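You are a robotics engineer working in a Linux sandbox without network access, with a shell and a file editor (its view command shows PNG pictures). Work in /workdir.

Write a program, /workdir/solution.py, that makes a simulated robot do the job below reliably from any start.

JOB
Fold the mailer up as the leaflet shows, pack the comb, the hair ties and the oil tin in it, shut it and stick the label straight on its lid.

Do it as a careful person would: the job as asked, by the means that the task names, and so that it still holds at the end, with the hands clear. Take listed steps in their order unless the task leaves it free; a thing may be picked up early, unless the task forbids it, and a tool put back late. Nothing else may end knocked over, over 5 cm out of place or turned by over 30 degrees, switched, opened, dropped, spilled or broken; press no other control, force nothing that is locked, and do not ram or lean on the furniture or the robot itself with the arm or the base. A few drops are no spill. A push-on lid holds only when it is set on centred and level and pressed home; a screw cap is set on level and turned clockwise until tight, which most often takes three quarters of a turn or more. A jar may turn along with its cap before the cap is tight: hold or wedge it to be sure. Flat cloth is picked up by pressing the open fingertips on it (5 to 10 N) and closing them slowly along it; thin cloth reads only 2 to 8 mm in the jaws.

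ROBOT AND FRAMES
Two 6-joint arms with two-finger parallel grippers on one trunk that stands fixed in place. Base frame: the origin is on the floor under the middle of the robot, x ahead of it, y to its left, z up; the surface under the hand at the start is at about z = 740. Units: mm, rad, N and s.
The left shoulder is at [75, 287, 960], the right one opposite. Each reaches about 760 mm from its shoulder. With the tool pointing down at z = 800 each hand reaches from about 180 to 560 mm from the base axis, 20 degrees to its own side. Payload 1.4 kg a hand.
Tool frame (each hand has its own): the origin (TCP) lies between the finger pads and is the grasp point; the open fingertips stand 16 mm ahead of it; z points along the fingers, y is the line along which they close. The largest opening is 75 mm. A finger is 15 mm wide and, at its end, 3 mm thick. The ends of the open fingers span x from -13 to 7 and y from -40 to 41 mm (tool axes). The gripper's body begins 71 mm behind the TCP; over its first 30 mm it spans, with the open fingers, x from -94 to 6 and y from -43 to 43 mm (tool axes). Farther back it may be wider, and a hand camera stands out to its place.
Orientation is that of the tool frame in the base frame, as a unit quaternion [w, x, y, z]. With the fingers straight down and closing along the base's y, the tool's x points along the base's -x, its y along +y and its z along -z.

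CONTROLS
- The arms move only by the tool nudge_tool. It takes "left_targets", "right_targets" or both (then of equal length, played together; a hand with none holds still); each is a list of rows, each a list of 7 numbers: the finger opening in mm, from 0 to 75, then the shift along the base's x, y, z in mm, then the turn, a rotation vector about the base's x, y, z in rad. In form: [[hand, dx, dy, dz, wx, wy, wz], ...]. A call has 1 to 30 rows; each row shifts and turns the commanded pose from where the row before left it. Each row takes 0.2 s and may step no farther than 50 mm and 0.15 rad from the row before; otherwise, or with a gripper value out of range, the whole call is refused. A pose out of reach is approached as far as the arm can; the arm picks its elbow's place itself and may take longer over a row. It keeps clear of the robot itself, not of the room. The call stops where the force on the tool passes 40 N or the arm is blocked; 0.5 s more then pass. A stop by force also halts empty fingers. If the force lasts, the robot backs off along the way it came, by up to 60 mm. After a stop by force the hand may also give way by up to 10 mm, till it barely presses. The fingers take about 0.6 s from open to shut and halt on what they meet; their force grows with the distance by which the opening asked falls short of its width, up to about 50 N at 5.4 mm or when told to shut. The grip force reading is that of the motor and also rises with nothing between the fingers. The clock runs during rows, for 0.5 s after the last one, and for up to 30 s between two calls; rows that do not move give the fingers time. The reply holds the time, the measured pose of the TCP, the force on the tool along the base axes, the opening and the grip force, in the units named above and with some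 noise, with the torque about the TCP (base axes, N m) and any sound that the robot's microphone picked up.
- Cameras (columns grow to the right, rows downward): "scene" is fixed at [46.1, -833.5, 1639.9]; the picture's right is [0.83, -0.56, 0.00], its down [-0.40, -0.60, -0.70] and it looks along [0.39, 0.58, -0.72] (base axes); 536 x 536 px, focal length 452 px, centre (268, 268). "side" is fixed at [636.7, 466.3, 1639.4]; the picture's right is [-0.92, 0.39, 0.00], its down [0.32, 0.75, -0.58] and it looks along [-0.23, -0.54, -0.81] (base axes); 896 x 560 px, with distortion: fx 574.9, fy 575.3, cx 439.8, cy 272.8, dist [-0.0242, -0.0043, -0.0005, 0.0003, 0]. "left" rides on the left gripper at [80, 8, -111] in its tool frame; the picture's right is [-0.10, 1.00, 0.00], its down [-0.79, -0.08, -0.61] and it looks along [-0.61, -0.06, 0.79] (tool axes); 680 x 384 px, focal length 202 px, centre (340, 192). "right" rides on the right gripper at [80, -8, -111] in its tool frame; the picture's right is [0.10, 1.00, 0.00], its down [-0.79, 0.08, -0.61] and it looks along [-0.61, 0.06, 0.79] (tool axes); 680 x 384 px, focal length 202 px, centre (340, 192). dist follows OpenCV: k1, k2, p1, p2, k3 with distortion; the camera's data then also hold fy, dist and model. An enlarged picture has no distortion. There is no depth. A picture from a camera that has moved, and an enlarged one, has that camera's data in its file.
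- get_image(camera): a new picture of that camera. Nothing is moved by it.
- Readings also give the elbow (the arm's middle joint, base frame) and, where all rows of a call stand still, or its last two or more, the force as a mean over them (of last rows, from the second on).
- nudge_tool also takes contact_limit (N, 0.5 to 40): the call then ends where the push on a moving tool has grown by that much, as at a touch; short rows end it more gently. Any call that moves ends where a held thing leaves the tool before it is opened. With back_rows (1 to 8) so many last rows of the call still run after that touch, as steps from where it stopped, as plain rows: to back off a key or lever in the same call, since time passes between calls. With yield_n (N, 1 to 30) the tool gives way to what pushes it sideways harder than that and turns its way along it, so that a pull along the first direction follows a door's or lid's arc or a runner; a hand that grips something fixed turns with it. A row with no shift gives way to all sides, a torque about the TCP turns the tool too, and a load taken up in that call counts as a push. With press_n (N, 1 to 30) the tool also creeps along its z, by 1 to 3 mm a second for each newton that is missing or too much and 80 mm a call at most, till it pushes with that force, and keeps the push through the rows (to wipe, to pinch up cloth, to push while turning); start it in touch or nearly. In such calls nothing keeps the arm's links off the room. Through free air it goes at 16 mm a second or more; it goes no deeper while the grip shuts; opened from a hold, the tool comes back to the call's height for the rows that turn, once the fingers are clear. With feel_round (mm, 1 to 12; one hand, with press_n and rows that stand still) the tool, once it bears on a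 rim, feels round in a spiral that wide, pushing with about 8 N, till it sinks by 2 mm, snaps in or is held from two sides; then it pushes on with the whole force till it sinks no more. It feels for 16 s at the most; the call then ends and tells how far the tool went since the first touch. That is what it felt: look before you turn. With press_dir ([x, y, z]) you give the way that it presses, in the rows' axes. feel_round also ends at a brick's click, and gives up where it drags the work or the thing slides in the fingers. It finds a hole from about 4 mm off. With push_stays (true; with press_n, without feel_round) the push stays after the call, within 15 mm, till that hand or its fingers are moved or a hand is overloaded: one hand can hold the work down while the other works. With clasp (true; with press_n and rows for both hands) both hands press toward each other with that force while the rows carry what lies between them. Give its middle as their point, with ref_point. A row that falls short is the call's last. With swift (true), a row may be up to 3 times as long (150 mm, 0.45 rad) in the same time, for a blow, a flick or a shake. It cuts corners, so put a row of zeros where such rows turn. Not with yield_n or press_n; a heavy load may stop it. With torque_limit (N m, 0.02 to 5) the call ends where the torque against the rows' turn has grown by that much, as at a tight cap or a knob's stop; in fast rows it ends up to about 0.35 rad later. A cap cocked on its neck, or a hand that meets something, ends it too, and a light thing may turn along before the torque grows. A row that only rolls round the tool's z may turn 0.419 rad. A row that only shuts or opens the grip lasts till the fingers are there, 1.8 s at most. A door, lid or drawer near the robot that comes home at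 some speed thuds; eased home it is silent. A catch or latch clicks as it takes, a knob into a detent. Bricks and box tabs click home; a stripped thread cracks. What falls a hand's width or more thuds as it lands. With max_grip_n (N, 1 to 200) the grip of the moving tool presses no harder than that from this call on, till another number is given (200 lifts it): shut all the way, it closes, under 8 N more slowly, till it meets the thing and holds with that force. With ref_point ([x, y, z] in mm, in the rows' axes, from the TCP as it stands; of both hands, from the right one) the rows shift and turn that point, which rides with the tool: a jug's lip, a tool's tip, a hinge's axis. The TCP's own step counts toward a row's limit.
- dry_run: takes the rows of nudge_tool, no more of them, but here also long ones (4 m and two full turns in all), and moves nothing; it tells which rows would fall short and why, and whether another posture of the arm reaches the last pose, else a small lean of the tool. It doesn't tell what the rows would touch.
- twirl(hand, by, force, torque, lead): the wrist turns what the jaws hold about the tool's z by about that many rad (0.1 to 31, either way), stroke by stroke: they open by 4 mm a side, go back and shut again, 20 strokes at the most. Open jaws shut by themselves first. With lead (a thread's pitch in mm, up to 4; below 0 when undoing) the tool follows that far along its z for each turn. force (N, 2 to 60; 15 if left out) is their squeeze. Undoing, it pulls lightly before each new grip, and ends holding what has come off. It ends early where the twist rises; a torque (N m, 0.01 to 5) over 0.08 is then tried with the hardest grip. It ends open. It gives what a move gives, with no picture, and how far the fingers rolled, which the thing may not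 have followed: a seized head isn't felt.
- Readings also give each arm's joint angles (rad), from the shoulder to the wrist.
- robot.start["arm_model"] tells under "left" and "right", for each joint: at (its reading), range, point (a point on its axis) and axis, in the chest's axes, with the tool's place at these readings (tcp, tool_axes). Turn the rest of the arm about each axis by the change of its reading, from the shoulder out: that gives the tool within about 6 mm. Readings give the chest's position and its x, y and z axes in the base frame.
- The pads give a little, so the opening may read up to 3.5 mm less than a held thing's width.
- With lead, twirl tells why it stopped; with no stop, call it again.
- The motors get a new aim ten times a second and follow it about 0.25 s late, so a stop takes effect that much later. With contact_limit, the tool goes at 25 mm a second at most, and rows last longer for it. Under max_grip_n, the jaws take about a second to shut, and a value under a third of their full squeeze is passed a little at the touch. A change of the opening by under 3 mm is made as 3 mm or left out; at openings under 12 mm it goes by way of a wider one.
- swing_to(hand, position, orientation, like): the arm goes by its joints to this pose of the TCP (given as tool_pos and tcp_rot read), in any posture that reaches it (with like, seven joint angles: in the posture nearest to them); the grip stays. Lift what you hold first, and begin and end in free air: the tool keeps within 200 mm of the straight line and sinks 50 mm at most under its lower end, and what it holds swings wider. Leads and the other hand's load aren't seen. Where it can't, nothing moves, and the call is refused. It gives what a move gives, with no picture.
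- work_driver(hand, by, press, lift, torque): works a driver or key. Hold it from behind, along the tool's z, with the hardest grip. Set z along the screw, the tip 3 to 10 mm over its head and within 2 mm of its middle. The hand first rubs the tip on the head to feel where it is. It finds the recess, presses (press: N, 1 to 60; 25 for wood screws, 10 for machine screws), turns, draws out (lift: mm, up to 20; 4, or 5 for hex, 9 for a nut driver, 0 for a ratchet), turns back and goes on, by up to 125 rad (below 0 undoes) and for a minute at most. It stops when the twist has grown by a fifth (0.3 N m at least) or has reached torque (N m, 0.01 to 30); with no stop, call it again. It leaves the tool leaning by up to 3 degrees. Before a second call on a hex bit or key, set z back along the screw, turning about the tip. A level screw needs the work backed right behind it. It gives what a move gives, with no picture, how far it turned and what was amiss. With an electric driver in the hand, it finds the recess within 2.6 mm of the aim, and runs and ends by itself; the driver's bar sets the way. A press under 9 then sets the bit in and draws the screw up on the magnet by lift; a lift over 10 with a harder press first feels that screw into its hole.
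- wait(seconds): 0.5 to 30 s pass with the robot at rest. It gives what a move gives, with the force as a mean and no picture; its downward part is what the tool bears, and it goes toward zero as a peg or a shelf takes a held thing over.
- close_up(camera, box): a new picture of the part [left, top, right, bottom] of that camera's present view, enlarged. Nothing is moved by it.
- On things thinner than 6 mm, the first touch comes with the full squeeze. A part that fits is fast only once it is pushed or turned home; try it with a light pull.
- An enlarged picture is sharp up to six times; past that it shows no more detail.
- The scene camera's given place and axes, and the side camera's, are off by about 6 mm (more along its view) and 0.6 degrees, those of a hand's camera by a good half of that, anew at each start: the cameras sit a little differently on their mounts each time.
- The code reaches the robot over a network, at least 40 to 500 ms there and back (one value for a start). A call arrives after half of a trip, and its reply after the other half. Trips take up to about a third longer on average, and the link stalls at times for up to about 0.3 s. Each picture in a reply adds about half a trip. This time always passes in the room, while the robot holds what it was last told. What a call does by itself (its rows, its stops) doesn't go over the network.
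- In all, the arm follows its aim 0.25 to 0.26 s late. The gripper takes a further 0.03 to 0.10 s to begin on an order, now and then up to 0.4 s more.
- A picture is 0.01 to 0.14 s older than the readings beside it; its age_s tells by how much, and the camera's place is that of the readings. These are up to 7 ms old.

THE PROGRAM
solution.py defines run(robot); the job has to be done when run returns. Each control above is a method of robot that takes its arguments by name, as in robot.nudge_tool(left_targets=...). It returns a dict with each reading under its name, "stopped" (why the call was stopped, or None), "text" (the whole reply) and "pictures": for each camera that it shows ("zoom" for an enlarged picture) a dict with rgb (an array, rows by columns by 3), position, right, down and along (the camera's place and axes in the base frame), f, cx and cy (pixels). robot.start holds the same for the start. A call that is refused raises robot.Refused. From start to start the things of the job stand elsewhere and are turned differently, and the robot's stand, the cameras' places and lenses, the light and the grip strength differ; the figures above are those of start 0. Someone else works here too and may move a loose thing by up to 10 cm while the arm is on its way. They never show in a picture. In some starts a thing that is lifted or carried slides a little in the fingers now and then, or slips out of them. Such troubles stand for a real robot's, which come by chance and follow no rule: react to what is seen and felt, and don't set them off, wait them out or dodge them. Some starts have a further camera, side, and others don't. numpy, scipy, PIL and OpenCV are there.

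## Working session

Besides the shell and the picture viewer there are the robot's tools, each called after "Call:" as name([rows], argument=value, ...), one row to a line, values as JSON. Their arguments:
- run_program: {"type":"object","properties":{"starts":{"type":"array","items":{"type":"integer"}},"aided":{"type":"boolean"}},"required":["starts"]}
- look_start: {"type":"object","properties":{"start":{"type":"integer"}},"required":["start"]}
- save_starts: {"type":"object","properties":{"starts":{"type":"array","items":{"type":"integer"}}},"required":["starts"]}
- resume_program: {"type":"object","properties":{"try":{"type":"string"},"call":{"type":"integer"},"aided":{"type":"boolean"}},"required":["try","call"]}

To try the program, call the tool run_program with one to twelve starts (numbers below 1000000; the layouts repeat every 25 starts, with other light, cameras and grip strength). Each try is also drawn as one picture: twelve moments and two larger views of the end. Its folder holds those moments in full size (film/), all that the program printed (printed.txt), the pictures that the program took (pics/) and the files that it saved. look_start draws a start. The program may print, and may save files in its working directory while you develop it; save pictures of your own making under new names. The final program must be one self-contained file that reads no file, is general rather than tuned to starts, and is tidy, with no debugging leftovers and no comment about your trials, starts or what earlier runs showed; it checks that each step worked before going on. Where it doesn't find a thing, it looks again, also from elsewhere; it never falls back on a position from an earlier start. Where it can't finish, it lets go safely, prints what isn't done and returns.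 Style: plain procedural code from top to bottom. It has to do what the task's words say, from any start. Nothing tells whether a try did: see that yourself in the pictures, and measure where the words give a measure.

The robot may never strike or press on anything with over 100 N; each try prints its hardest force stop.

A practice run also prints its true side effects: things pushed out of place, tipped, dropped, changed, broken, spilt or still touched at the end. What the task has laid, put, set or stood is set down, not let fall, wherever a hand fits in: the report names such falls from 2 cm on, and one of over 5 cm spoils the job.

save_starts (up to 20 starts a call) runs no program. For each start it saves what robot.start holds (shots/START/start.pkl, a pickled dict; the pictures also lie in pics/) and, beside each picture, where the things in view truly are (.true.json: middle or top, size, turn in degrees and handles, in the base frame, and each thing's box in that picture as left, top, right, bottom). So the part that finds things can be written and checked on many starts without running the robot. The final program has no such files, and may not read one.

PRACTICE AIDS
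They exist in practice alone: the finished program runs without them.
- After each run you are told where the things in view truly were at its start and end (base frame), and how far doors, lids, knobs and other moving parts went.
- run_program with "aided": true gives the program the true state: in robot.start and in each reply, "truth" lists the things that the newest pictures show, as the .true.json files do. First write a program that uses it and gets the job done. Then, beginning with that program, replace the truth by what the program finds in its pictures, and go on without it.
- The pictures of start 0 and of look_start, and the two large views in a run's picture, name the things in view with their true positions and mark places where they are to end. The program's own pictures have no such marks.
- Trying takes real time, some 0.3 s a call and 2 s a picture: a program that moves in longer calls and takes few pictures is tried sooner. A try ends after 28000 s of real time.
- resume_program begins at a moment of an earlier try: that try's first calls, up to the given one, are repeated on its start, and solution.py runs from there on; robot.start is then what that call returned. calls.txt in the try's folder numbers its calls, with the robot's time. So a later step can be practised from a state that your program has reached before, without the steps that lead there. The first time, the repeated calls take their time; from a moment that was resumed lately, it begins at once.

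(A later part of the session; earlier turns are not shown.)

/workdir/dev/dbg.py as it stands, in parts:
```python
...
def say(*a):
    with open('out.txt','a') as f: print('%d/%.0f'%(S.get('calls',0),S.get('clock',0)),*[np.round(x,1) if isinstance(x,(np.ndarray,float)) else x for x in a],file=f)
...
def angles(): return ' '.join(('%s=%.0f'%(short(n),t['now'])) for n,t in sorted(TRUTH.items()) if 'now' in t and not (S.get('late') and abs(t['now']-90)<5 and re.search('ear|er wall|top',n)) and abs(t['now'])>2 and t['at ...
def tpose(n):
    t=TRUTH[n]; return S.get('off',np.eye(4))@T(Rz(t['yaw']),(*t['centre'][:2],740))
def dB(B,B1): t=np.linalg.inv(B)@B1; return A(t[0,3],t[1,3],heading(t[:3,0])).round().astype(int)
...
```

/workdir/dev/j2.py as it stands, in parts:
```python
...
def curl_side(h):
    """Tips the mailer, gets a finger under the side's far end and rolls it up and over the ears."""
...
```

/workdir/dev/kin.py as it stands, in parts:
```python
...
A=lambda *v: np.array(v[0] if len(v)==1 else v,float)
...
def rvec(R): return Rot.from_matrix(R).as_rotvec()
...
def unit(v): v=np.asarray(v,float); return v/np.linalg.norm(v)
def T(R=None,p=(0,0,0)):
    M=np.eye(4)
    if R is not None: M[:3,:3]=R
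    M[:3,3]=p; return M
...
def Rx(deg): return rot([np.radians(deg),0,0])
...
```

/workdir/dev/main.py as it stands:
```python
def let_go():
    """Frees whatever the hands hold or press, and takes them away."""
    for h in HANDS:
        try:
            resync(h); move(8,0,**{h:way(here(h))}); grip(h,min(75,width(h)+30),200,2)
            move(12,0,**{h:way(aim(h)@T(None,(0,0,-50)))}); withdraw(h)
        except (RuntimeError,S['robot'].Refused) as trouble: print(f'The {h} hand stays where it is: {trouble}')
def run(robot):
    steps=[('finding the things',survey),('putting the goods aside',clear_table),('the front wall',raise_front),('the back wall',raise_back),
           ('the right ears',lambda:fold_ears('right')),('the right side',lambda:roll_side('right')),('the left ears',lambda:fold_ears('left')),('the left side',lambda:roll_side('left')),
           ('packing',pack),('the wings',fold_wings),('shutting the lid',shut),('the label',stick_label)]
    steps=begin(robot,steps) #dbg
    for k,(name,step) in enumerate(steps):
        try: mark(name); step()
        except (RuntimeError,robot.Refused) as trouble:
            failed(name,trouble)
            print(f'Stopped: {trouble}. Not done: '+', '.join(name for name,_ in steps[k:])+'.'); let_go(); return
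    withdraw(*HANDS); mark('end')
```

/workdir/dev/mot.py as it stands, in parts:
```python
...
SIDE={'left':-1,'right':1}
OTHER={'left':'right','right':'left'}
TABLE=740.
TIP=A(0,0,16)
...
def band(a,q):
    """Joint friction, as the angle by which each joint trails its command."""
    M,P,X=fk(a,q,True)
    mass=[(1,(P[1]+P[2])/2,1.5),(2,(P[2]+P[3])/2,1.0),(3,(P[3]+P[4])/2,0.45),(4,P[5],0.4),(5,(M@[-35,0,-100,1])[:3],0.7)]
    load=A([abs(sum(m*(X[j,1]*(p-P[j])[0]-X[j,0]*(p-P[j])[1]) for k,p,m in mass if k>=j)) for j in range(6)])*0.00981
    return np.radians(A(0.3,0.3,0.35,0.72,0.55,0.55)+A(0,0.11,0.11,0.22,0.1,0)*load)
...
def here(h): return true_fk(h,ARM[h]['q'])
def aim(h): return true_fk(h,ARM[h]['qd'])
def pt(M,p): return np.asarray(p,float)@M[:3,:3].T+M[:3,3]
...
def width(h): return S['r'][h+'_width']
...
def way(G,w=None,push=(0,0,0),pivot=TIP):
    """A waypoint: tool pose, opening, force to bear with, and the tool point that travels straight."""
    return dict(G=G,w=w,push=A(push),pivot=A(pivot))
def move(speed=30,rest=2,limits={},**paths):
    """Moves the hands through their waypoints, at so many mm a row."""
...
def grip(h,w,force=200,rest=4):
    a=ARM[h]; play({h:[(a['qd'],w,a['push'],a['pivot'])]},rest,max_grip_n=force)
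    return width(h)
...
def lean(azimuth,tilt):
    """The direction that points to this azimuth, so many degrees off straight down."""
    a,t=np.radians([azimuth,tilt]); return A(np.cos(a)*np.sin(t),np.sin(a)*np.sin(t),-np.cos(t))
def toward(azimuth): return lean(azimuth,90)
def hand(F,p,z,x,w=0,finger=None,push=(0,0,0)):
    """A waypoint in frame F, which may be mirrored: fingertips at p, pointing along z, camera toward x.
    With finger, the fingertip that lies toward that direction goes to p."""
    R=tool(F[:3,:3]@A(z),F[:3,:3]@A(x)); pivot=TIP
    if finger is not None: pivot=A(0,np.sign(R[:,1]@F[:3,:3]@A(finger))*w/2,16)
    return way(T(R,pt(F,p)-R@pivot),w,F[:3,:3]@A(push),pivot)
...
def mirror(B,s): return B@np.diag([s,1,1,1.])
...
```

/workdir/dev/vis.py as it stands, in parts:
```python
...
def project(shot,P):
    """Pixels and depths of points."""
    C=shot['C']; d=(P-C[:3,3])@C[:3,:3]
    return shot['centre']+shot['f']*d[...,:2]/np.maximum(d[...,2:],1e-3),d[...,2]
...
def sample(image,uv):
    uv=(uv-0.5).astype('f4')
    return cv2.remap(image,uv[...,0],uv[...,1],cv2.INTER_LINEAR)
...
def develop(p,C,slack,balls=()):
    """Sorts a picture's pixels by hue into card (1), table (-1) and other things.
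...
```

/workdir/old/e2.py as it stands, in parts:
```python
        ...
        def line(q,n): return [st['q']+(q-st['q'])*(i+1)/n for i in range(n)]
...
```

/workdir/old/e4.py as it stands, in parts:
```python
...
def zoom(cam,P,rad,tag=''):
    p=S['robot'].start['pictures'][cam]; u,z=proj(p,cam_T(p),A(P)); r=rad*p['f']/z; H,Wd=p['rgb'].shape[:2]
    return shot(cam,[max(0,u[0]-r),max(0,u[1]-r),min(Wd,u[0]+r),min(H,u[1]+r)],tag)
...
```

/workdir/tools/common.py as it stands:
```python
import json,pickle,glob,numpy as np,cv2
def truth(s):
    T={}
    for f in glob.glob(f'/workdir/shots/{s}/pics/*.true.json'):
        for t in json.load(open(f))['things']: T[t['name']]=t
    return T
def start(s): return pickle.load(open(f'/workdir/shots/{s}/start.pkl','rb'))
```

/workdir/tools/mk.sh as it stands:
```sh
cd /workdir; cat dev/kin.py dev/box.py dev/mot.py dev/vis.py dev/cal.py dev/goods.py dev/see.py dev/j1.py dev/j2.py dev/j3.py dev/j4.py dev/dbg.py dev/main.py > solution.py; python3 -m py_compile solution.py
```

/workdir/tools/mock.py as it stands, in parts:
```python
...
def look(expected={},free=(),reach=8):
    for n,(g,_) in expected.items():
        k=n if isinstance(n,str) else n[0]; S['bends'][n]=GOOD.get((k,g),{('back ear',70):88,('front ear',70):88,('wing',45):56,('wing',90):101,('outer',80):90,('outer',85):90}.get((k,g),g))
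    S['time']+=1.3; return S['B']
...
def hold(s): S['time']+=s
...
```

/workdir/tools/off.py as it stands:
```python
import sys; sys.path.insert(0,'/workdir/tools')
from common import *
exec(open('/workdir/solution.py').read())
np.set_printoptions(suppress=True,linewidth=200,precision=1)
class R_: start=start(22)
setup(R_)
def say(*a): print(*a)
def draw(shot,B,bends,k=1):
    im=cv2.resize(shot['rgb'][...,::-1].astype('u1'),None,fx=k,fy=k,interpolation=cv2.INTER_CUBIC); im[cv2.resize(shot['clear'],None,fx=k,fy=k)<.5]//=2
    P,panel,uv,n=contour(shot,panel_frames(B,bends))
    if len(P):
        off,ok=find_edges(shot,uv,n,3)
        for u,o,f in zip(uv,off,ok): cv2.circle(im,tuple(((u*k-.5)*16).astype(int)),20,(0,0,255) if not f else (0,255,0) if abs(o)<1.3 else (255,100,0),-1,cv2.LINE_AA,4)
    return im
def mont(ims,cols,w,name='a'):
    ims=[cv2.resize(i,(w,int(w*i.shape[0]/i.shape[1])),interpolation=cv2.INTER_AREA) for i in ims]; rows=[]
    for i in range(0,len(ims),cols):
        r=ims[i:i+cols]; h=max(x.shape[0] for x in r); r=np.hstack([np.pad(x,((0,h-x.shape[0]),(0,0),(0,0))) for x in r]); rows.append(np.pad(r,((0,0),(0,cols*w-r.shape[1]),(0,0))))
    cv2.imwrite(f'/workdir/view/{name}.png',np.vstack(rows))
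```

View /workdir/view/a.png

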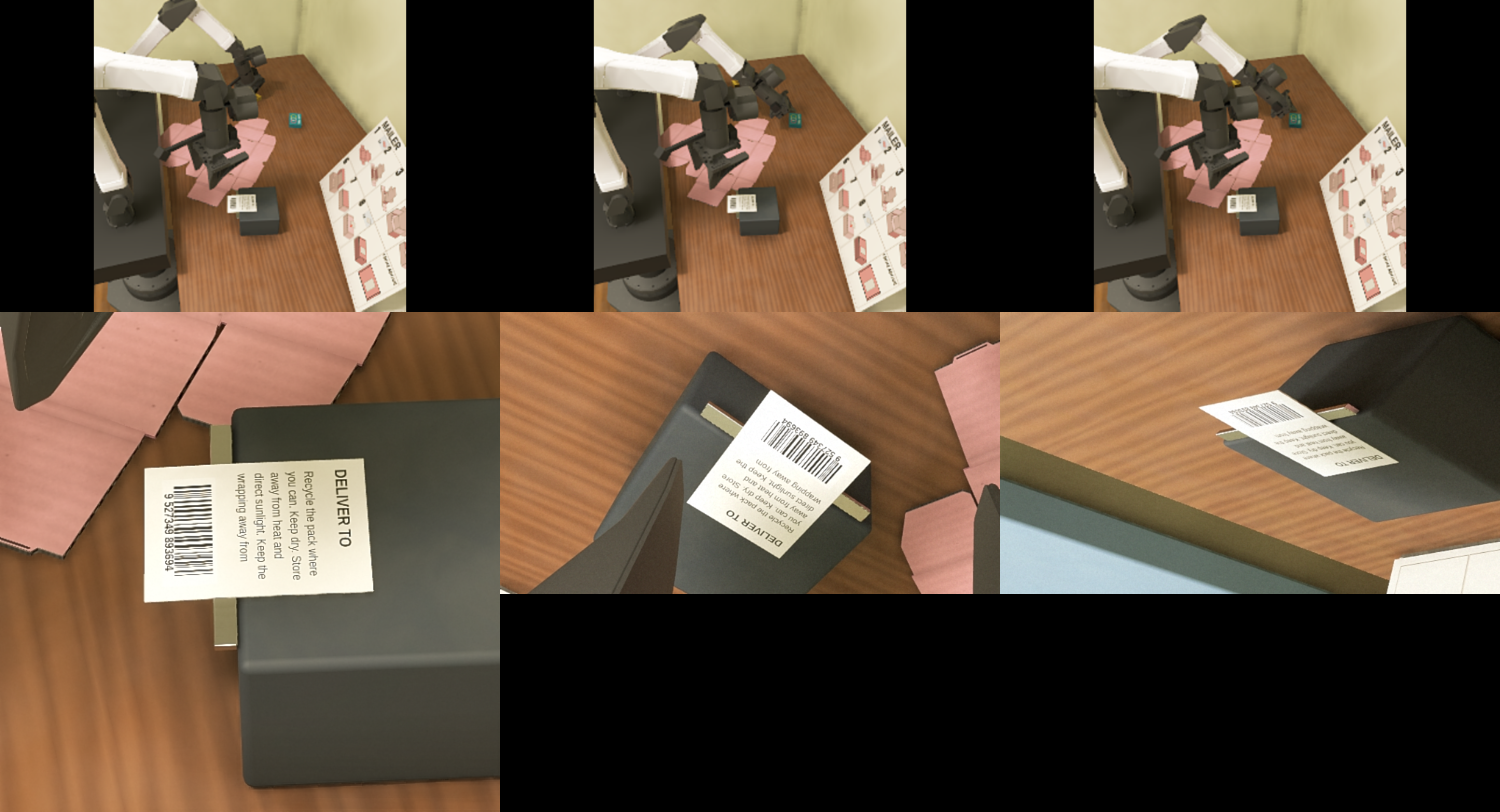

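```bash
cd /workdir && cat >> tools/off.py <<'E'
import glob
def looks(run):
    run='/workdir/runs/'+run; f=open(run+'/looks.pkl','rb'); Ls=[]; P=sorted(glob.glob(run+'/pics/*zoom.png'))
    while 1:
        try: L=pickle.load(f)
        except EOFError: break
        for k,s in enumerate(L['shots']): s['file']=P[L['npic']-len(L['shots'])+k]
        Ls.append(L)
    return Ls
def reshoot(L):
    return [dict(develop(dict(rgb=cv2.imread(s['file'])[...,::-1],f=s['f'],cx=s['centre'][0],cy=s['centre'][1]),C,s['slack'],L['balls']),name=s['name']) for s in L['shots'] for C in [T(s['C'][:3,:3],s['C'][:3,3])]]
E
cat > /tmp/t.py <<'E'
exec(open('/workdir/tools/off.py').read())
ims=[]
for run in ('074_start122','074_start113','074_start105','074_start123'):
  for L in looks(run):
    for s in L['shots']:
        for sg in (1,-1):
            P=pt(L['B'],(91*sg,0,3)); uv,d=project(s,P); res=s['f']/d; v=unit(s['C'][:3,3]-P)
            if res>.9 and v[2]>.75 and (uv>30).all() and (uv<s['size']-30).all() and abs(L['bends'].get('back',0))<5:
                g=np.dstack(np.meshgrid(np.arange(82,104,.1)*sg,np.arange(-50,50,.1),3)); im=cv2.imread(s['file'])
                o=sample(im,project(s,pt(L['B'],g))[0])
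                for x in range(85,104,5): cv2.line(o,((x-82)*10,0),((x-82)*10,60),(255,0,0))
                ims.append((res*v[2],o))
ims.sort(key=lambda a:-a[0]); print(len(ims),[round(a[0],1) for a in ims[:20]]); cv2.imwrite('view/a.png',np.hstack([a[1] for a in ims[:21:3]]))
E
python3 /tmp/t.py
```

```text
122 [np.float64(1.5), np.float64(1.5), np.float64(1.4), np.float64(1.4), np.float64(1.2), np.float64(1.2), np.float64(1.2), np.float64(1.2), np.float64(1.1), np.float64(1.1), np.float64(1.1), np.float64(1.1), np.float64(1.1), np.float64(1.1), np.float64(1.1), np.float64(1.1), np.float64(1.1), np.float64(1.1), np.float64(1.1), np.float64(1.1)]
```

View /workdir/view/a.png

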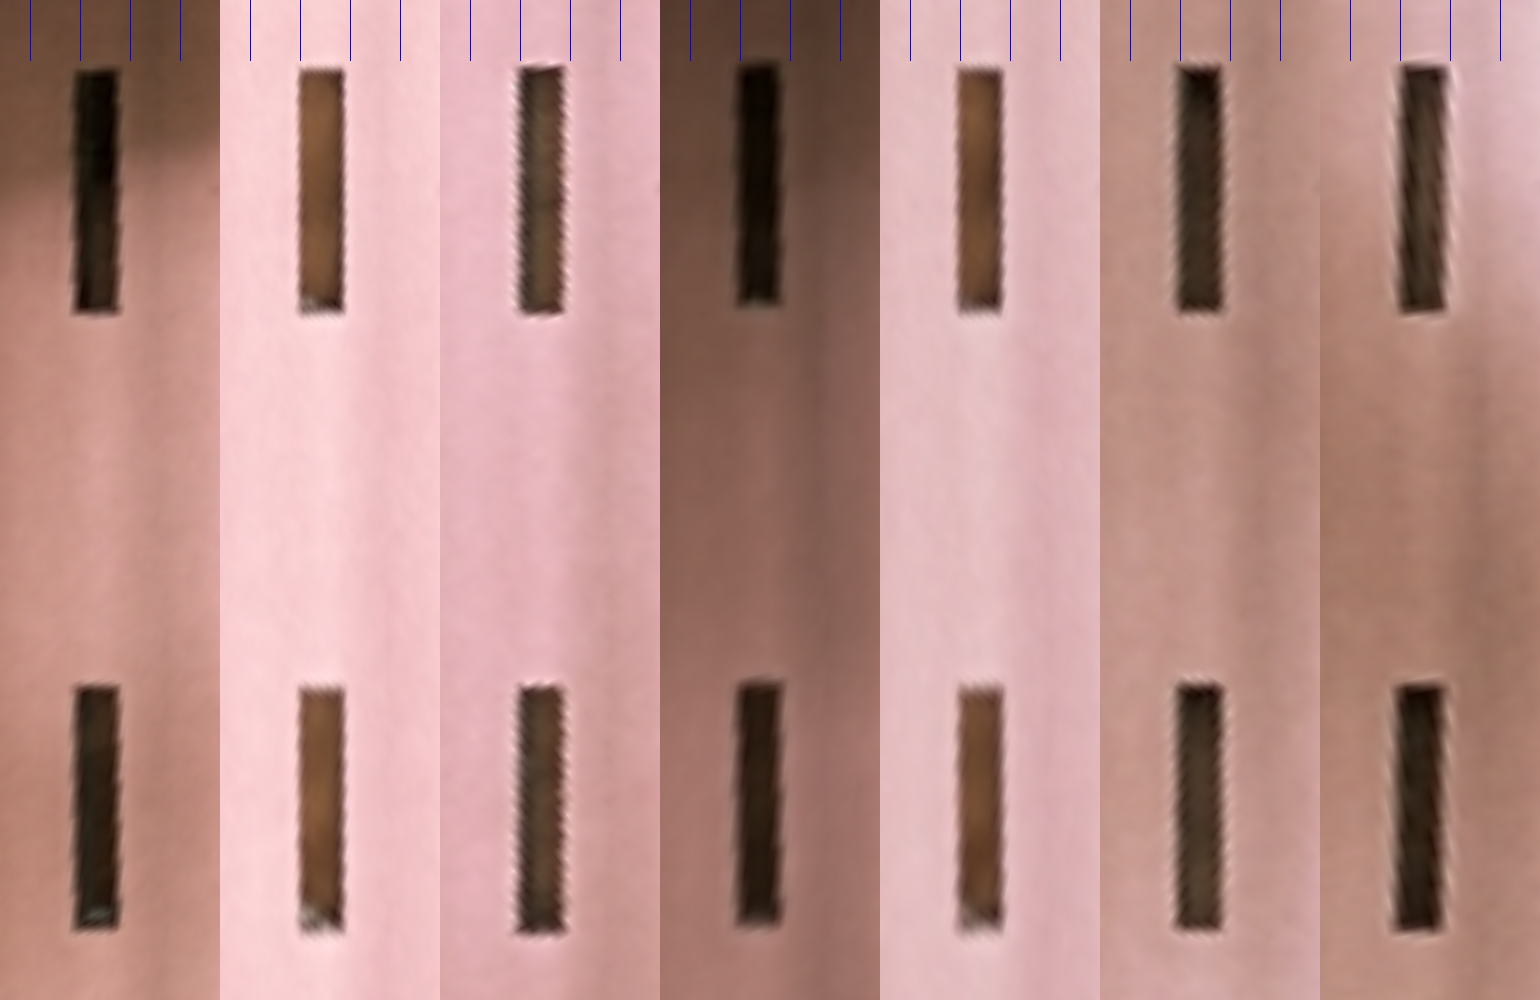

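```bash
cd /workdir && for s in 105 113 122 109; do python3 tools/log.py 074_start$s 'MARK the right ears' 'MARK the right side'| sed 's/ lfe=-1[0-9]//; s/ lbe=-1[0-9]//; s/ llw=[0-9]*//; s/ w 0.0//' | grep -v "wall l\|dragged" | head -$([ $s = 109 ] && echo 34 || echo 12) | cut -c1-150; done
```

```text
== 074_start105
428/677 MARK the right ears cpu 23 14:13:43
442/705 LOOK42 scrilesi r8 n702 s0.82 b1.2 mv [-1 3 0] err [0 -1 0] 
444/714 at r [138 87 18] e [5 5 -3] F [4 1 2] o [0 1 0] B [0 1 0] bw=82 fw=87 rbe=-11
447/732 held r [55 38 33] e [-10 4 9] F [2 -1 2] o [0 1 0] B [0 1 0] bw=77 fw=87 rbe=149 rfe=-15
449/738 off r [135 24 38] e [-2 0 -1] F [-1 0 -2] o [0 1 0] B [0 1 0] fw=87 rbe=88 rfe=-15
455/746 LOOK43 scrilesi r8 n670 s0.80 b1.2 mv [0 0 0] err [0 -1 0] backE+ 88(1)
463/763 at r [125 -83 34] e [-3 1 -1] F [1 -2 0] o [-1 -1 0] B [1 1 0] bw=76 fw=88 rbe=88 rfe=-15
465/777 held r [61 -36 37] e [-5 -4 0] F [3 -1 1] o [-1 0 0] B [1 2 1] bw=76 fw=88 rbe=88 rfe=151
467/780 off r [134 -20 47] e [-2 3 0] F [-1 2 -1] o [-1 -2 -1] B [1 2 1] fw=88 rbe=88 rfe=89
472/784 LOOK45 scrilesi r8 n871 s0.87 b1.2 mv [0 1 0] err [-1 -1 0] frontE+ 89(1)/89
== 074_start113
337/572 MARK the right ears cpu 19 14:11:33
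351/602 LOOK31 scrilesi r8 n905 s0.90 b1.1 mv [0 4 0] err [-1 -1 0] 
353/612 at r [139 91 16] e [7 8 -6] F [3 2 2] o [-1 3 0] B [1 1 0] bw=84 fw=87 rbe=-19
356/630 held r [56 36 33] e [-9 4 9] F [3 0 2] o [-1 3 0] B [1 1 0] bw=79 fw=87 rbe=149 rfe=-14
358/636 off r [136 22 35] e [0 -1 -2] F [-1 0 -3] o [-1 3 0] B [1 1 0] fw=87 rbe=88 rfe=-14
363/642 LOOK32 scrilesi r8 n937 s0.93 b1.1 mv [0 0 0] err [-1 -1 0] backE+ 88(1)
371/659 at r [126 -84 36] e [-2 0 1] F [1 -2 1] o [-2 -2 -1] B [2 1 0] bw=78 fw=88 rbe=88 rfe=-14
373/673 held r [62 -37 38] e [-4 -4 1] F [2 -2 0] o [-2 -1 -1] B [2 1 0] bw=78 fw=88 rbe=88 rfe=150
375/677 off r [136 -23 46] e [0 0 0] F [-2 1 -1] o [-2 -1 -1] B [2 1 0] fw=88 rbe=88 rfe=88
380/681 LOOK34 scrilesi r8 n1000 s0.91 b1.1 mv [1 0 0] err [-1 0 0] frontE+ 88(1)/88
== 074_start122
302/486 MARK the right ears cpu 16 14:10:02
308/503 LOOK26 scrilesi r8 n828 s0.85 b0.8 mv [-3 -1 0] err [0 0 0] 
318/525 at r [137 91 21] e [6 8 0] F [5 2 2] o [1 -2 -2] B [-1 2 0] bw=84 fw=88 rbe=-18
321/542 held r [55 36 34] e [-10 4 11] F [3 -1 1] o [1 -1 -1] B [-1 2 0] bw=79 fw=88 rbe=148 rfe=-13
323/548 off r [134 23 40] e [-3 0 2] F [-1 0 -3] o [1 -1 -1] B [-1 2 0] fw=88 rbe=88 rfe=-13
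328/554 LOOK28 scrilesi r8 n816 s0.88 b0.9 mv [0 0 0] err [1 -2 0] backE+ 87(1)
336/570 at r [125 -84 36] e [-2 -1 2] F [1 -2 1] o [-1 -3 -2] B [-1 2 0] bw=79 fw=88 rbe=88 rfe=-13
338/584 held r [60 -40 38] e [-6 -7 1] F [3 -1 1] o [-1 -3 -2] B [-1 2 0] bw=79 fw=88 rbe=88 rfe=154
340/588 off r [133 -22 48] e [-4 2 1] F [-2 2 -1] o [-1 -3 -2] B [-1 2 0] fw=88 rbe=88 rfe=91
345/592 LOOK30 scrilesi r8 n965 s0.85 b0.9 mv [0 0 0] err [1 -2 0] frontE+ 91(1)/91
== 074_start109
447/584 MARK the right ears cpu 25 14:12:38
463/617 at r [138 89 22] e [6 7 1] F [4 2 2] o [-1 0 -4] B [-1 1 0] bw=83 fw=88 rbe=-16
466/634 held r [53 36 36] e [-11 4 12] F [2 -2 3] o [-1 0 -4] B [-1 1 0] bw=78 fw=88 rbe=148 rfe=-14
468/640 off r [135 26 41] e [-2 3 4] F [-1 -1 -2] o [-1 0 -4] B [-1 1 0] fw=88 rbe=87 rfe=-14
473/647 LOOK44 scrilesi r8 n473 s0.89 b1.2 mv [0 0 0] err [1 -1 0] backE+ 91(9)
477/647 LOOK45 scrilesi r8 n478 s0.90 b1.2 mv [0 0 0] err [1 -1 0] backE+ 92(8)
481/647 LOOK46 scrilesi r8 n477 s0.89 b1.2 mv [0 0 0] err [1 -1 0] backE+ 93(14)
485/647 LOOK47 scrilesi r8 n477 s0.89 b1.2 mv [0 0 0] err [1 -1 0] backE+ 71(28)
488/661 at r [130 79 23] e [-3 -2 2] F [1 1 2] o [-1 0 -4] B [-1 1 0] bw=78 fw=88 rbe=87
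491/677 held r [53 40 34] e [-9 4 10] F [3 -2 1] o [-1 1 -4] B [-1 1 0] bw=75 fw=88 rbe=151 rfe=-14
493/683 off r [135 26 43] e [-2 2 5] F [-2 0 -2] o [-1 1 -4] B [-1 1 0] fw=88 rbe=90 rfe=-14
498/690 LOOK48 scrilesi r8 n456 s0.83 b1.2 mv [0 0 0] err [1 -1 0] backE+ 18(1)
501/700 at r [132 80 22] e [-1 -1 2] F [0 1 1] o [-1 1 -4] B [-1 1 0] bw=75 fw=88 rbe=90
504/717 held r [51 44 34] e [-8 5 11] F [2 -1 1] o [-1 1 -4] B [-1 1 0] bw=73 fw=88 rbe=154 rfe=-14
506/723 off r [135 24 40] e [-2 1 1] F [-1 0 -2] o [-1 1 -4] B [-1 1 0] fw=88 rbe=92 rfe=-14
512/731 LOOK49 scrilesi r8 n491 s0.90 b1.2 mv [0 0 0] err [1 -1 0] backE+ 93(6)
516/731 LOOK50 scrilesi r8 n480 s0.90 b1.2 mv [0 0 0] err [1 -1 0] backE+ 100(6)
520/731 LOOK51 scrilesi r8 n485 s0.89 b1.2 mv [0 0 0] err [1 -1 0] backE+ 97(6)
524/731 LOOK52 scrilesi r8 n474 s0.89 b1.2 mv [0 0 0] err [1 -1 0] backE+ 99(8)
532/747 at r [128 -82 36] e [1 2 2] F [2 -2 1] o [-2 -4 -4] B [0 1 -1] bw=74 fw=88 rbe=92 rfe=-14
534/760 held r [61 -37 40] e [-5 -5 3] F [2 0 1] o [-2 -4 -4] B [0 1 -1] bw=74 fw=88 rbe=92 rfe=150
536/764 off r [136 -20 51] e [0 3 4] F [-1 2 -1] o [-2 -4 -4] B [0 1 -1] fw=88 rbe=92 rfe=89
541/768 LOOK54 scrilesi r8 n603 s0.88 b1.2 mv [0 0 0] err [0 -2 1] frontE+ 70(28)/89
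545/768 LOOK55 scrilesi r8 n600 s0.88 b1.2 mv [0 0 0] err [0 -1 1] frontE+ 70(28)/89
549/768 LOOK56 scrilesi r8 n612 s0.88 b1.2 mv [0 0 0] err [0 -1 1] frontE+ 70(28)/89
553/768 LOOK57 scrilesi r8 n603 s0.86 b1.2 mv [0 0 0] err [0 -2 1] frontE+ 70(28)/89
555/778 at r [128 -83 36] e [0 1 1] F [1 -2 1] o [-2 -4 -4] B [0 2 -1] bw=74 fw=88 rbe=92 rfe=89
557/792 held r [58 -41 40] e [-6 -6 3] F [1 -1 1] o [-2 -4 -4] B [0 2 -1] bw=74 fw=88 rbe=92 rfe=157
559/796 off r [136 -20 50] e [0 3 3] F [-1 2 -2] o [-2 -4 -4] B [0 2 -1] fw=88 rbe=92 rfe=94
564/800 LOOK58 scrilesi r8 n600 s0.89 b1.2 mv [0 0 0] err [0 -2 1] frontE+ 70(28)/94
568/800 LOOK59 scrilesi r8 n599 s0.88 b1.2 mv [0 0 0] err [0 -2 1] frontE+ 70(28)/94
572/800 LOOK60 scrilesi r8 n604 s0.87 b1.2 mv [0 0 0] err [0 -2 1] frontE+ 70(28)/94
576/800 LOOK61 scrilesi r8 n594 s0.88 b1.2 mv [0 0 0] err [0 -2 1] frontE+ 70(28)/94
```

```bash
cd /workdir
sed -i 's#dev/main.py#dev/main.py dev/exp.py#' tools/mk.sh
cat > dev/exp.py <<'E'
def rp(tag,h):
    I=np.linalg.inv(S['B']); f=lambda v:v.round().astype(int); k=h[0]
    say(tag,f(pt(I@here(h),TIP)),'e',f(pt(I@here(h),TIP)-pt(I@aim(h),TIP)),'F',f(I[:3,:3]@A(S['r'][h+'_ft_force'])),'w',width(h),S['r'][h+'_finger_force'],'rot',f(np.degrees(I[:3,:3]@rvec(here(h)[:3,:3]@aim(h)[:3,:3].T))),dB(S['B'],tpose('mailer')),' '.join(x for x in angles().split() if re.match('bw|fw|%s(iw|ow|wt)'%k,x)))
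def roll_side(h):
    o=OTHER[h]; R=Rx(24); curl_side(h); F=mirror(look(),SIDE[h])
    def clamp(w,z,down=0,x=95): return hand(F,(x,-20,z),R@lean(0,0),R@toward(-90),w,None,(0,0,-down))
    for force in OPT['forces']:
        say('FORCE',force); light=dict(max_grip_n=force)
        move(5,1,**{h:clamp(45,46,x=80)}); rp('a',h)
        move(3,1,**{h:[clamp(34,36,x=85),clamp(26,20,x=88)]}); rp('b',h)
        move(3,0,light,**{h:dict(clamp(26,20,x=88),w=22)}); move(1.5,3,light,**{h:[dict(clamp(9,22,x=91),w=0),clamp(0,28)]}); rp('closed',h)
        for z,down in ((24,4),(20,8),(16,12),(12,16),(8,20),(4,24)):
            move(2,1,light,**{h:clamp(0,z,down)}); rp('slide %d'%down,h)
            if pt(here(h),TIP)[2]<TABLE+9: break
        move(3,1,**{h:way(here(h),0)}); grip(h,16,200,2); rp('open',h); move(5,2,**{h:[clamp(26,14),clamp(46,46,x=98)]}); hold(3); rp('wide',h)
        look({('outer',SIDE[h]):(80,14)})
    raise SystemExit
E
echo '{"halt":1,"run":"074_start113","from":"the right side","forces":[8,5,12]}' > opt.json; sh tools/mk.sh; sed -n 379,382p runs/074_start113/calls.txt
```

```text
379 682.2 s close_up
380 682.6 s close_up
381 685.0 s nudge_tool
382 690.1 s nudge_tool
```

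Call:
resume_program(try="074_start113", call=380, aided=true)

```text
start 113: the program ran to its end; ended at 800 s after 67 calls; force stops 0; side effects: kit box front is still touched; kit box right side is still touched; picture: runs/075_start113/film.png
truly, at the start (base frame, mm): mailer middle [308.0, 137.0, 741.0], turned -122.0 degrees; comb middle [667.0, 275.0, 748.0], turned -27.0 degrees; mailer inside top [311.0, 135.0, 743.0], turned -122.0 degrees; hair ties middle [625.0, 391.0, 748.0], turned 176.0 degrees; oil tin middle [351.0, 429.0, 749.0], turned -60.0 degrees; label middle [506.0, -213.0, 815.0], turned -126.0 degrees; mailer right outer wall middle [237.0, 26.0, 741.0], turned to -0.0 degrees (shut 90.0, open 0.0); mailer right wall top middle [218.0, -4.0, 741.0], turned to 0.0 degrees (shut 90.0, open 0.0); mailer right back ear middle [319.0, -14.0, 741.0], turned to 0.0 degrees (shut 90.0, open 0.0); mailer right inner wall middle [199.0, -34.0, 741.0], turned to 0.0 degrees (shut 90.0, open 0.0); mailer right front ear middle [166.0, 83.0, 741.0], turned to -0.0 degrees (shut 90.0, open 0.0); mailer left front ear middle [297.0, 288.0, 741.0], turned to -0.0 degrees (shut 90.0, open 0.0); mailer back wall middle [385.0, 88.0, 741.0], turned to -0.0 degrees (shut 90.0, open 0.0); mailer right lid wing middle [401.0, -55.0, 741.0], turned to 0.0 degrees (shut 90.0, open 0.0); mailer front wall middle [231.0, 186.0, 741.0], turned to 0.0 degrees (shut 90.0, open 0.0); mailer left outer wall middle [378.0, 247.0, 741.0], turned to -0.0 degrees (shut 90.0, open 0.0)
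truly, at the end (base frame, mm): mailer middle [356.0, 174.0, 742.0], turned -89.0 degrees; comb middle [549.0, 449.0, 748.0], turned 10.0 degrees; mailer inside top [360.0, 174.0, 743.0], turned -89.0 degrees; hair ties middle [322.0, 451.0, 748.0], turned -145.0 degrees; oil tin middle [423.0, 452.0, 749.0], turned -72.0 degrees; label middle [506.0, -213.0, 815.0], turned -126.0 degrees; mailer right inner wall middle [357.0, 109.0, 803.0], turned to 72.0 degrees (shut 90.0, open 0.0); mailer right wall top middle [357.0, 77.0, 810.0], turned to 37.4 degrees (shut 90.0, open 0.0); mailer right front ear middle [323.0, 79.0, 774.0], turned to 89.4 degrees (shut 90.0, open 0.0); mailer right outer wall middle [357.0, 75.0, 775.0], turned to 88.6 degrees (shut 90.0, open 0.0); mailer left front ear middle [288.0, 294.0, 772.0], turned to -14.4 degrees (shut 90.0, open 0.0); mailer front wall middle [296.0, 174.0, 774.0], turned to 87.6 degrees (shut 90.0, open 0.0); mailer right back ear middle [394.0, 79.0, 777.0], turned to 89.3 degrees (shut 90.0, open 0.0); mailer left outer wall middle [355.0, 305.0, 742.0], turned to 0.7 degrees (shut 90.0, open 0.0); mailer right lid wing middle [432.0, 64.0, 864.0], turned to 0.9 degrees (shut 90.0, open 0.0); mailer back wall middle [420.0, 175.0, 774.0], turned to 82.3 degrees (shut 90.0, open 0.0)
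truly, parts that move: mailer right outer wall turns from 90 (shut) to 0 (open) degrees: -0 at the start, -0 to 90.4 on the way, 88.6 at the end; mailer right wall top turns from 90 (shut) to 0 (open) degrees: 0 at the start, -0.3 to 68 on the way, 37.4 at the end; mailer right back ear turns from 90 (shut) to 0 (open) degrees: 0 at the start, -27.9 to 148.6 on the way, 89.3 at the end; mailer right inner wall turns from 90 (shut) to 0 (open) degrees: 0 at the start, 0 to 119.8 on the way, 72 at the end; mailer right front ear turns from 90 (shut) to 0 (open) degrees: -0 at the start, -30.2 to 149.6 on the way, 89.4 at the end; mailer left front ear turns from 90 (shut) to 0 (open) degrees: -0 at the start, -30.2 to 0.1 on the way, -14.4 at the end; mailer back wall turns from 90 (shut) to 0 (open) degrees: -0 at the start, -0.1 to 148.1 on the way, 82.3 at the end; mailer right lid wing turns from 90 (shut) to 0 (open) degrees: 0 at the start, 0 to 1.2 on the way, 0.9 at the end
```

```bash
cd /workdir; python3 tools/log.py 075 'curled' | cut -c1-130
```

```text
== 075_start113
390/708 curled r [93 -26 47] e [9 0 -3] F [1 1 4] w 65.4 o [-5 0 0] B [1 1 -1] fw=88 lfe=-14 rbe=94 rfe=90 riw=62 row=90 rwt=66
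394/708 LOOK36 scrilesi r8 n702 s0.83 b1.0 mv [0 0 0] err [-1 -1 1] backE+ 88(1)/94
394/708 FORCE 8
395/711 a [80 -23 47] e [0 -3 1] F [4 -3 0] w 45.0 1.3 rot [0 0 0] [1 1 -1] bw=80 fw=88 riw=60 row=89 rwt=64
396/714 b [88 -21 30] e [0 -1 10] F [0 -1 6] w 25.7 2.7 rot [0 0 0] [1 1 -1] bw=81 fw=88 riw=94 row=90 rwt=63
398/719 closed [97 -20 28] e [2 0 0] F [-3 2 -1] w 8.4 49.9 rot [0 0 0] [1 1 -1] bw=82 fw=88 riw=117 row=90 rwt=63
399/720 slide 4 [97 -20 26] e [2 0 2] F [2 0 10] w 9.0 9.0 rot [0 -1 0] [1 2 -1] bw=82 fw=88 riw=117 row=90 rwt=63
400/722 slide 8 [98 -21 25] e [3 -1 5] F [1 -1 15] w 9.0 9.9 rot [0 -1 0] [1 2 -1] bw=82 fw=88 riw=117 row=90 rwt=63
401/724 slide 12 [97 -21 18] e [2 -1 2] F [1 -1 16] w 9.3 10.5 rot [0 0 0] [1 2 -1] bw=83 fw=88 riw=115 row=90 rwt=65
402/725 slide 16 [98 -22 5] e [3 -2 -7] F [1 0 17] w 9.3 11.4 rot [0 -1 1] [1 2 -1] bw=83 fw=88 riw=112 row=90 rwt=68
404/728 open [93 -21 6] e [-5 1 2] F [0 1 1] w 16.1 1.3 rot [1 1 0] [1 2 -1] bw=83 fw=88 riw=109 row=90 rwt=65
406/735 wide [90 -19 50] e [-8 1 4] F [-1 0 -2] w 46.8 0.0 rot [0 2 0] [1 2 0] bw=83 fw=88 riw=83 row=84 rwt=45
410/735 LOOK37 scrilesi r8 n683 s0.84 b1.0 mv [1 1 0] err [-1 -1 0] outer+ 85(0)/84 top+ 65(2)/45 inner+ 65(3)/83
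410/735 FORCE 5
411/740 a [81 -20 47] e [2 1 1] F [4 -2 1] w 46.8 0.1 rot [0 -1 0] [1 1 0] bw=83 fw=88 riw=83 row=86 rwt=45
412/743 b [89 -19 24] e [2 2 4] F [0 0 3] w 25.4 1.4 rot [1 -1 0] [1 1 0] bw=83 fw=88 riw=104 row=90 rwt=56
414/747 closed [96 -19 22] e [2 2 -6] F [-5 3 -4] w 9.0 3.7 rot [0 0 0] [1 1 0] bw=83 fw=88 riw=118 row=90 rwt=62
415/749 slide 4 [96 -21 20] e [2 0 -4] F [0 1 5] w 9.0 3.4 rot [0 0 0] [1 1 -1] bw=83 fw=88 riw=118 row=90 rwt=62
416/750 slide 8 [96 -21 15] e [2 0 -5] F [-1 0 7] w 9.3 5.0 rot [0 0 0] [1 1 -1] bw=83 fw=88 riw=117 row=90 rwt=63
417/752 slide 12 [97 -23 2] e [3 -2 -14] F [-2 1 8] w 9.3 5.3 rot [0 0 0] [1 1 -1] bw=83 fw=88 riw=114 row=90 rwt=66
419/756 open [99 -23 3] e [2 1 1] F [0 1 5] w 16.1 0.1 rot [0 -1 0] [1 1 -1] bw=83 fw=88 riw=114 row=90 rwt=66
421/763 wide [93 -18 49] e [-4 3 3] F [-1 0 -1] w 46.2 0.3 rot [1 1 0] [1 1 0] bw=83 fw=88 riw=86 row=85 rwt=46
425/763 LOOK38 scrilesi r8 n690 s0.84 b1.0 mv [0 0 0] err [-1 -1 0] outer+ 86(0)/85 top+ 66(2)/46 inner+ 65(3)/86
425/763 FORCE 12
426/767 a [82 -18 47] e [3 3 1] F [5 -2 1] w 46.2 0.4 rot [0 0 0] [1 1 0] bw=83 fw=88 riw=84 row=85 rwt=44
427/770 b [89 -18 24] e [2 3 4] F [1 1 3] w 26.0 0.9 rot [1 -1 0] [1 1 0] bw=83 fw=88 riw=105 row=90 rwt=56
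429/775 closed [96 -19 21] e [3 2 -7] F [-4 4 -3] w 8.4 25.9 rot [1 0 0] [1 1 -1] bw=83 fw=88 riw=120 row=90 rwt=60
430/776 slide 4 [97 -20 20] e [3 1 -4] F [0 1 7] w 8.4 25.8 rot [0 -1 0] [1 1 -1] bw=83 fw=88 riw=120 row=90 rwt=60
431/778 slide 8 [97 -20 19] e [3 1 -1] F [1 0 11] w 8.4 25.9 rot [0 -1 0] [1 1 -1] bw=83 fw=88 riw=120 row=90 rwt=60
432/780 slide 12 [96 -22 19] e [2 -1 3] F [2 0 19] w 8.4 25.6 rot [0 -1 0] [1 1 -1] bw=83 fw=88 riw=120 row=90 rwt=60
433/781 slide 16 [97 -22 17] e [3 -1 5] F [1 -1 23] w 8.7 25.7 rot [0 -1 0] [1 1 -1] bw=83 fw=88 riw=119 row=90 rwt=60
434/782 TEXT ["right hand out of reach, approached as far as the arm can: row 1 (row 1: the arm would meet the robot's body; short
435/784 TEXT ["right hand out of reach, approached as far as the arm can: row 2 (row 2: the arm would meet the robot's body; short
436/785 slide 20 [96 -22 18] e [2 -1 10] F [5 -4 24] w 8.7 25.9 rot [0 -1 0] [1 1 -1] bw=83 fw=88 riw=118 row=90 rwt=61
437/786 TEXT ["right hand out of reach, approached as far as the arm can: row 1 (row 1: the arm would meet the robot's body; short
438/787 TEXT ["right hand out of reach, approached as far as the arm can: row 1 (row 1: the arm would meet the robot's body; short
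439/788 TEXT ["right hand out of reach, approached as far as the arm can: row 1 (row 1: the arm would meet the robot's body; short
439/788 slide 24 [96 -22 17] e [0 0 0] F [4 -3 26] w 8.7 25.3 rot [0 0 0] [1 1 -1] bw=83 fw=88 riw=118 row=90 rwt=62
441/791 open [90 -15 26] e [-6 7 8] F [4 -1 -4] w 16.1 2.3 rot [1 0 1] [0 3 1] bw=83 fw=88 riw=114 row=90 rwt=58
443/798 wide [78 -8 61] e [-19 13 15] F [1 -1 -2] w 45.9 0.2 rot [2 1 1] [0 3 1] bw=82 fw=88 riw=72 row=89 rwt=38
447/798 LOOK39 scrilesi r8 n693 s0.84 b1.0 mv [-2 2 1] err [-1 0 0] outer+ 89(0)/89 top+ 66(3)/37 inner+ 65(3)/72
```

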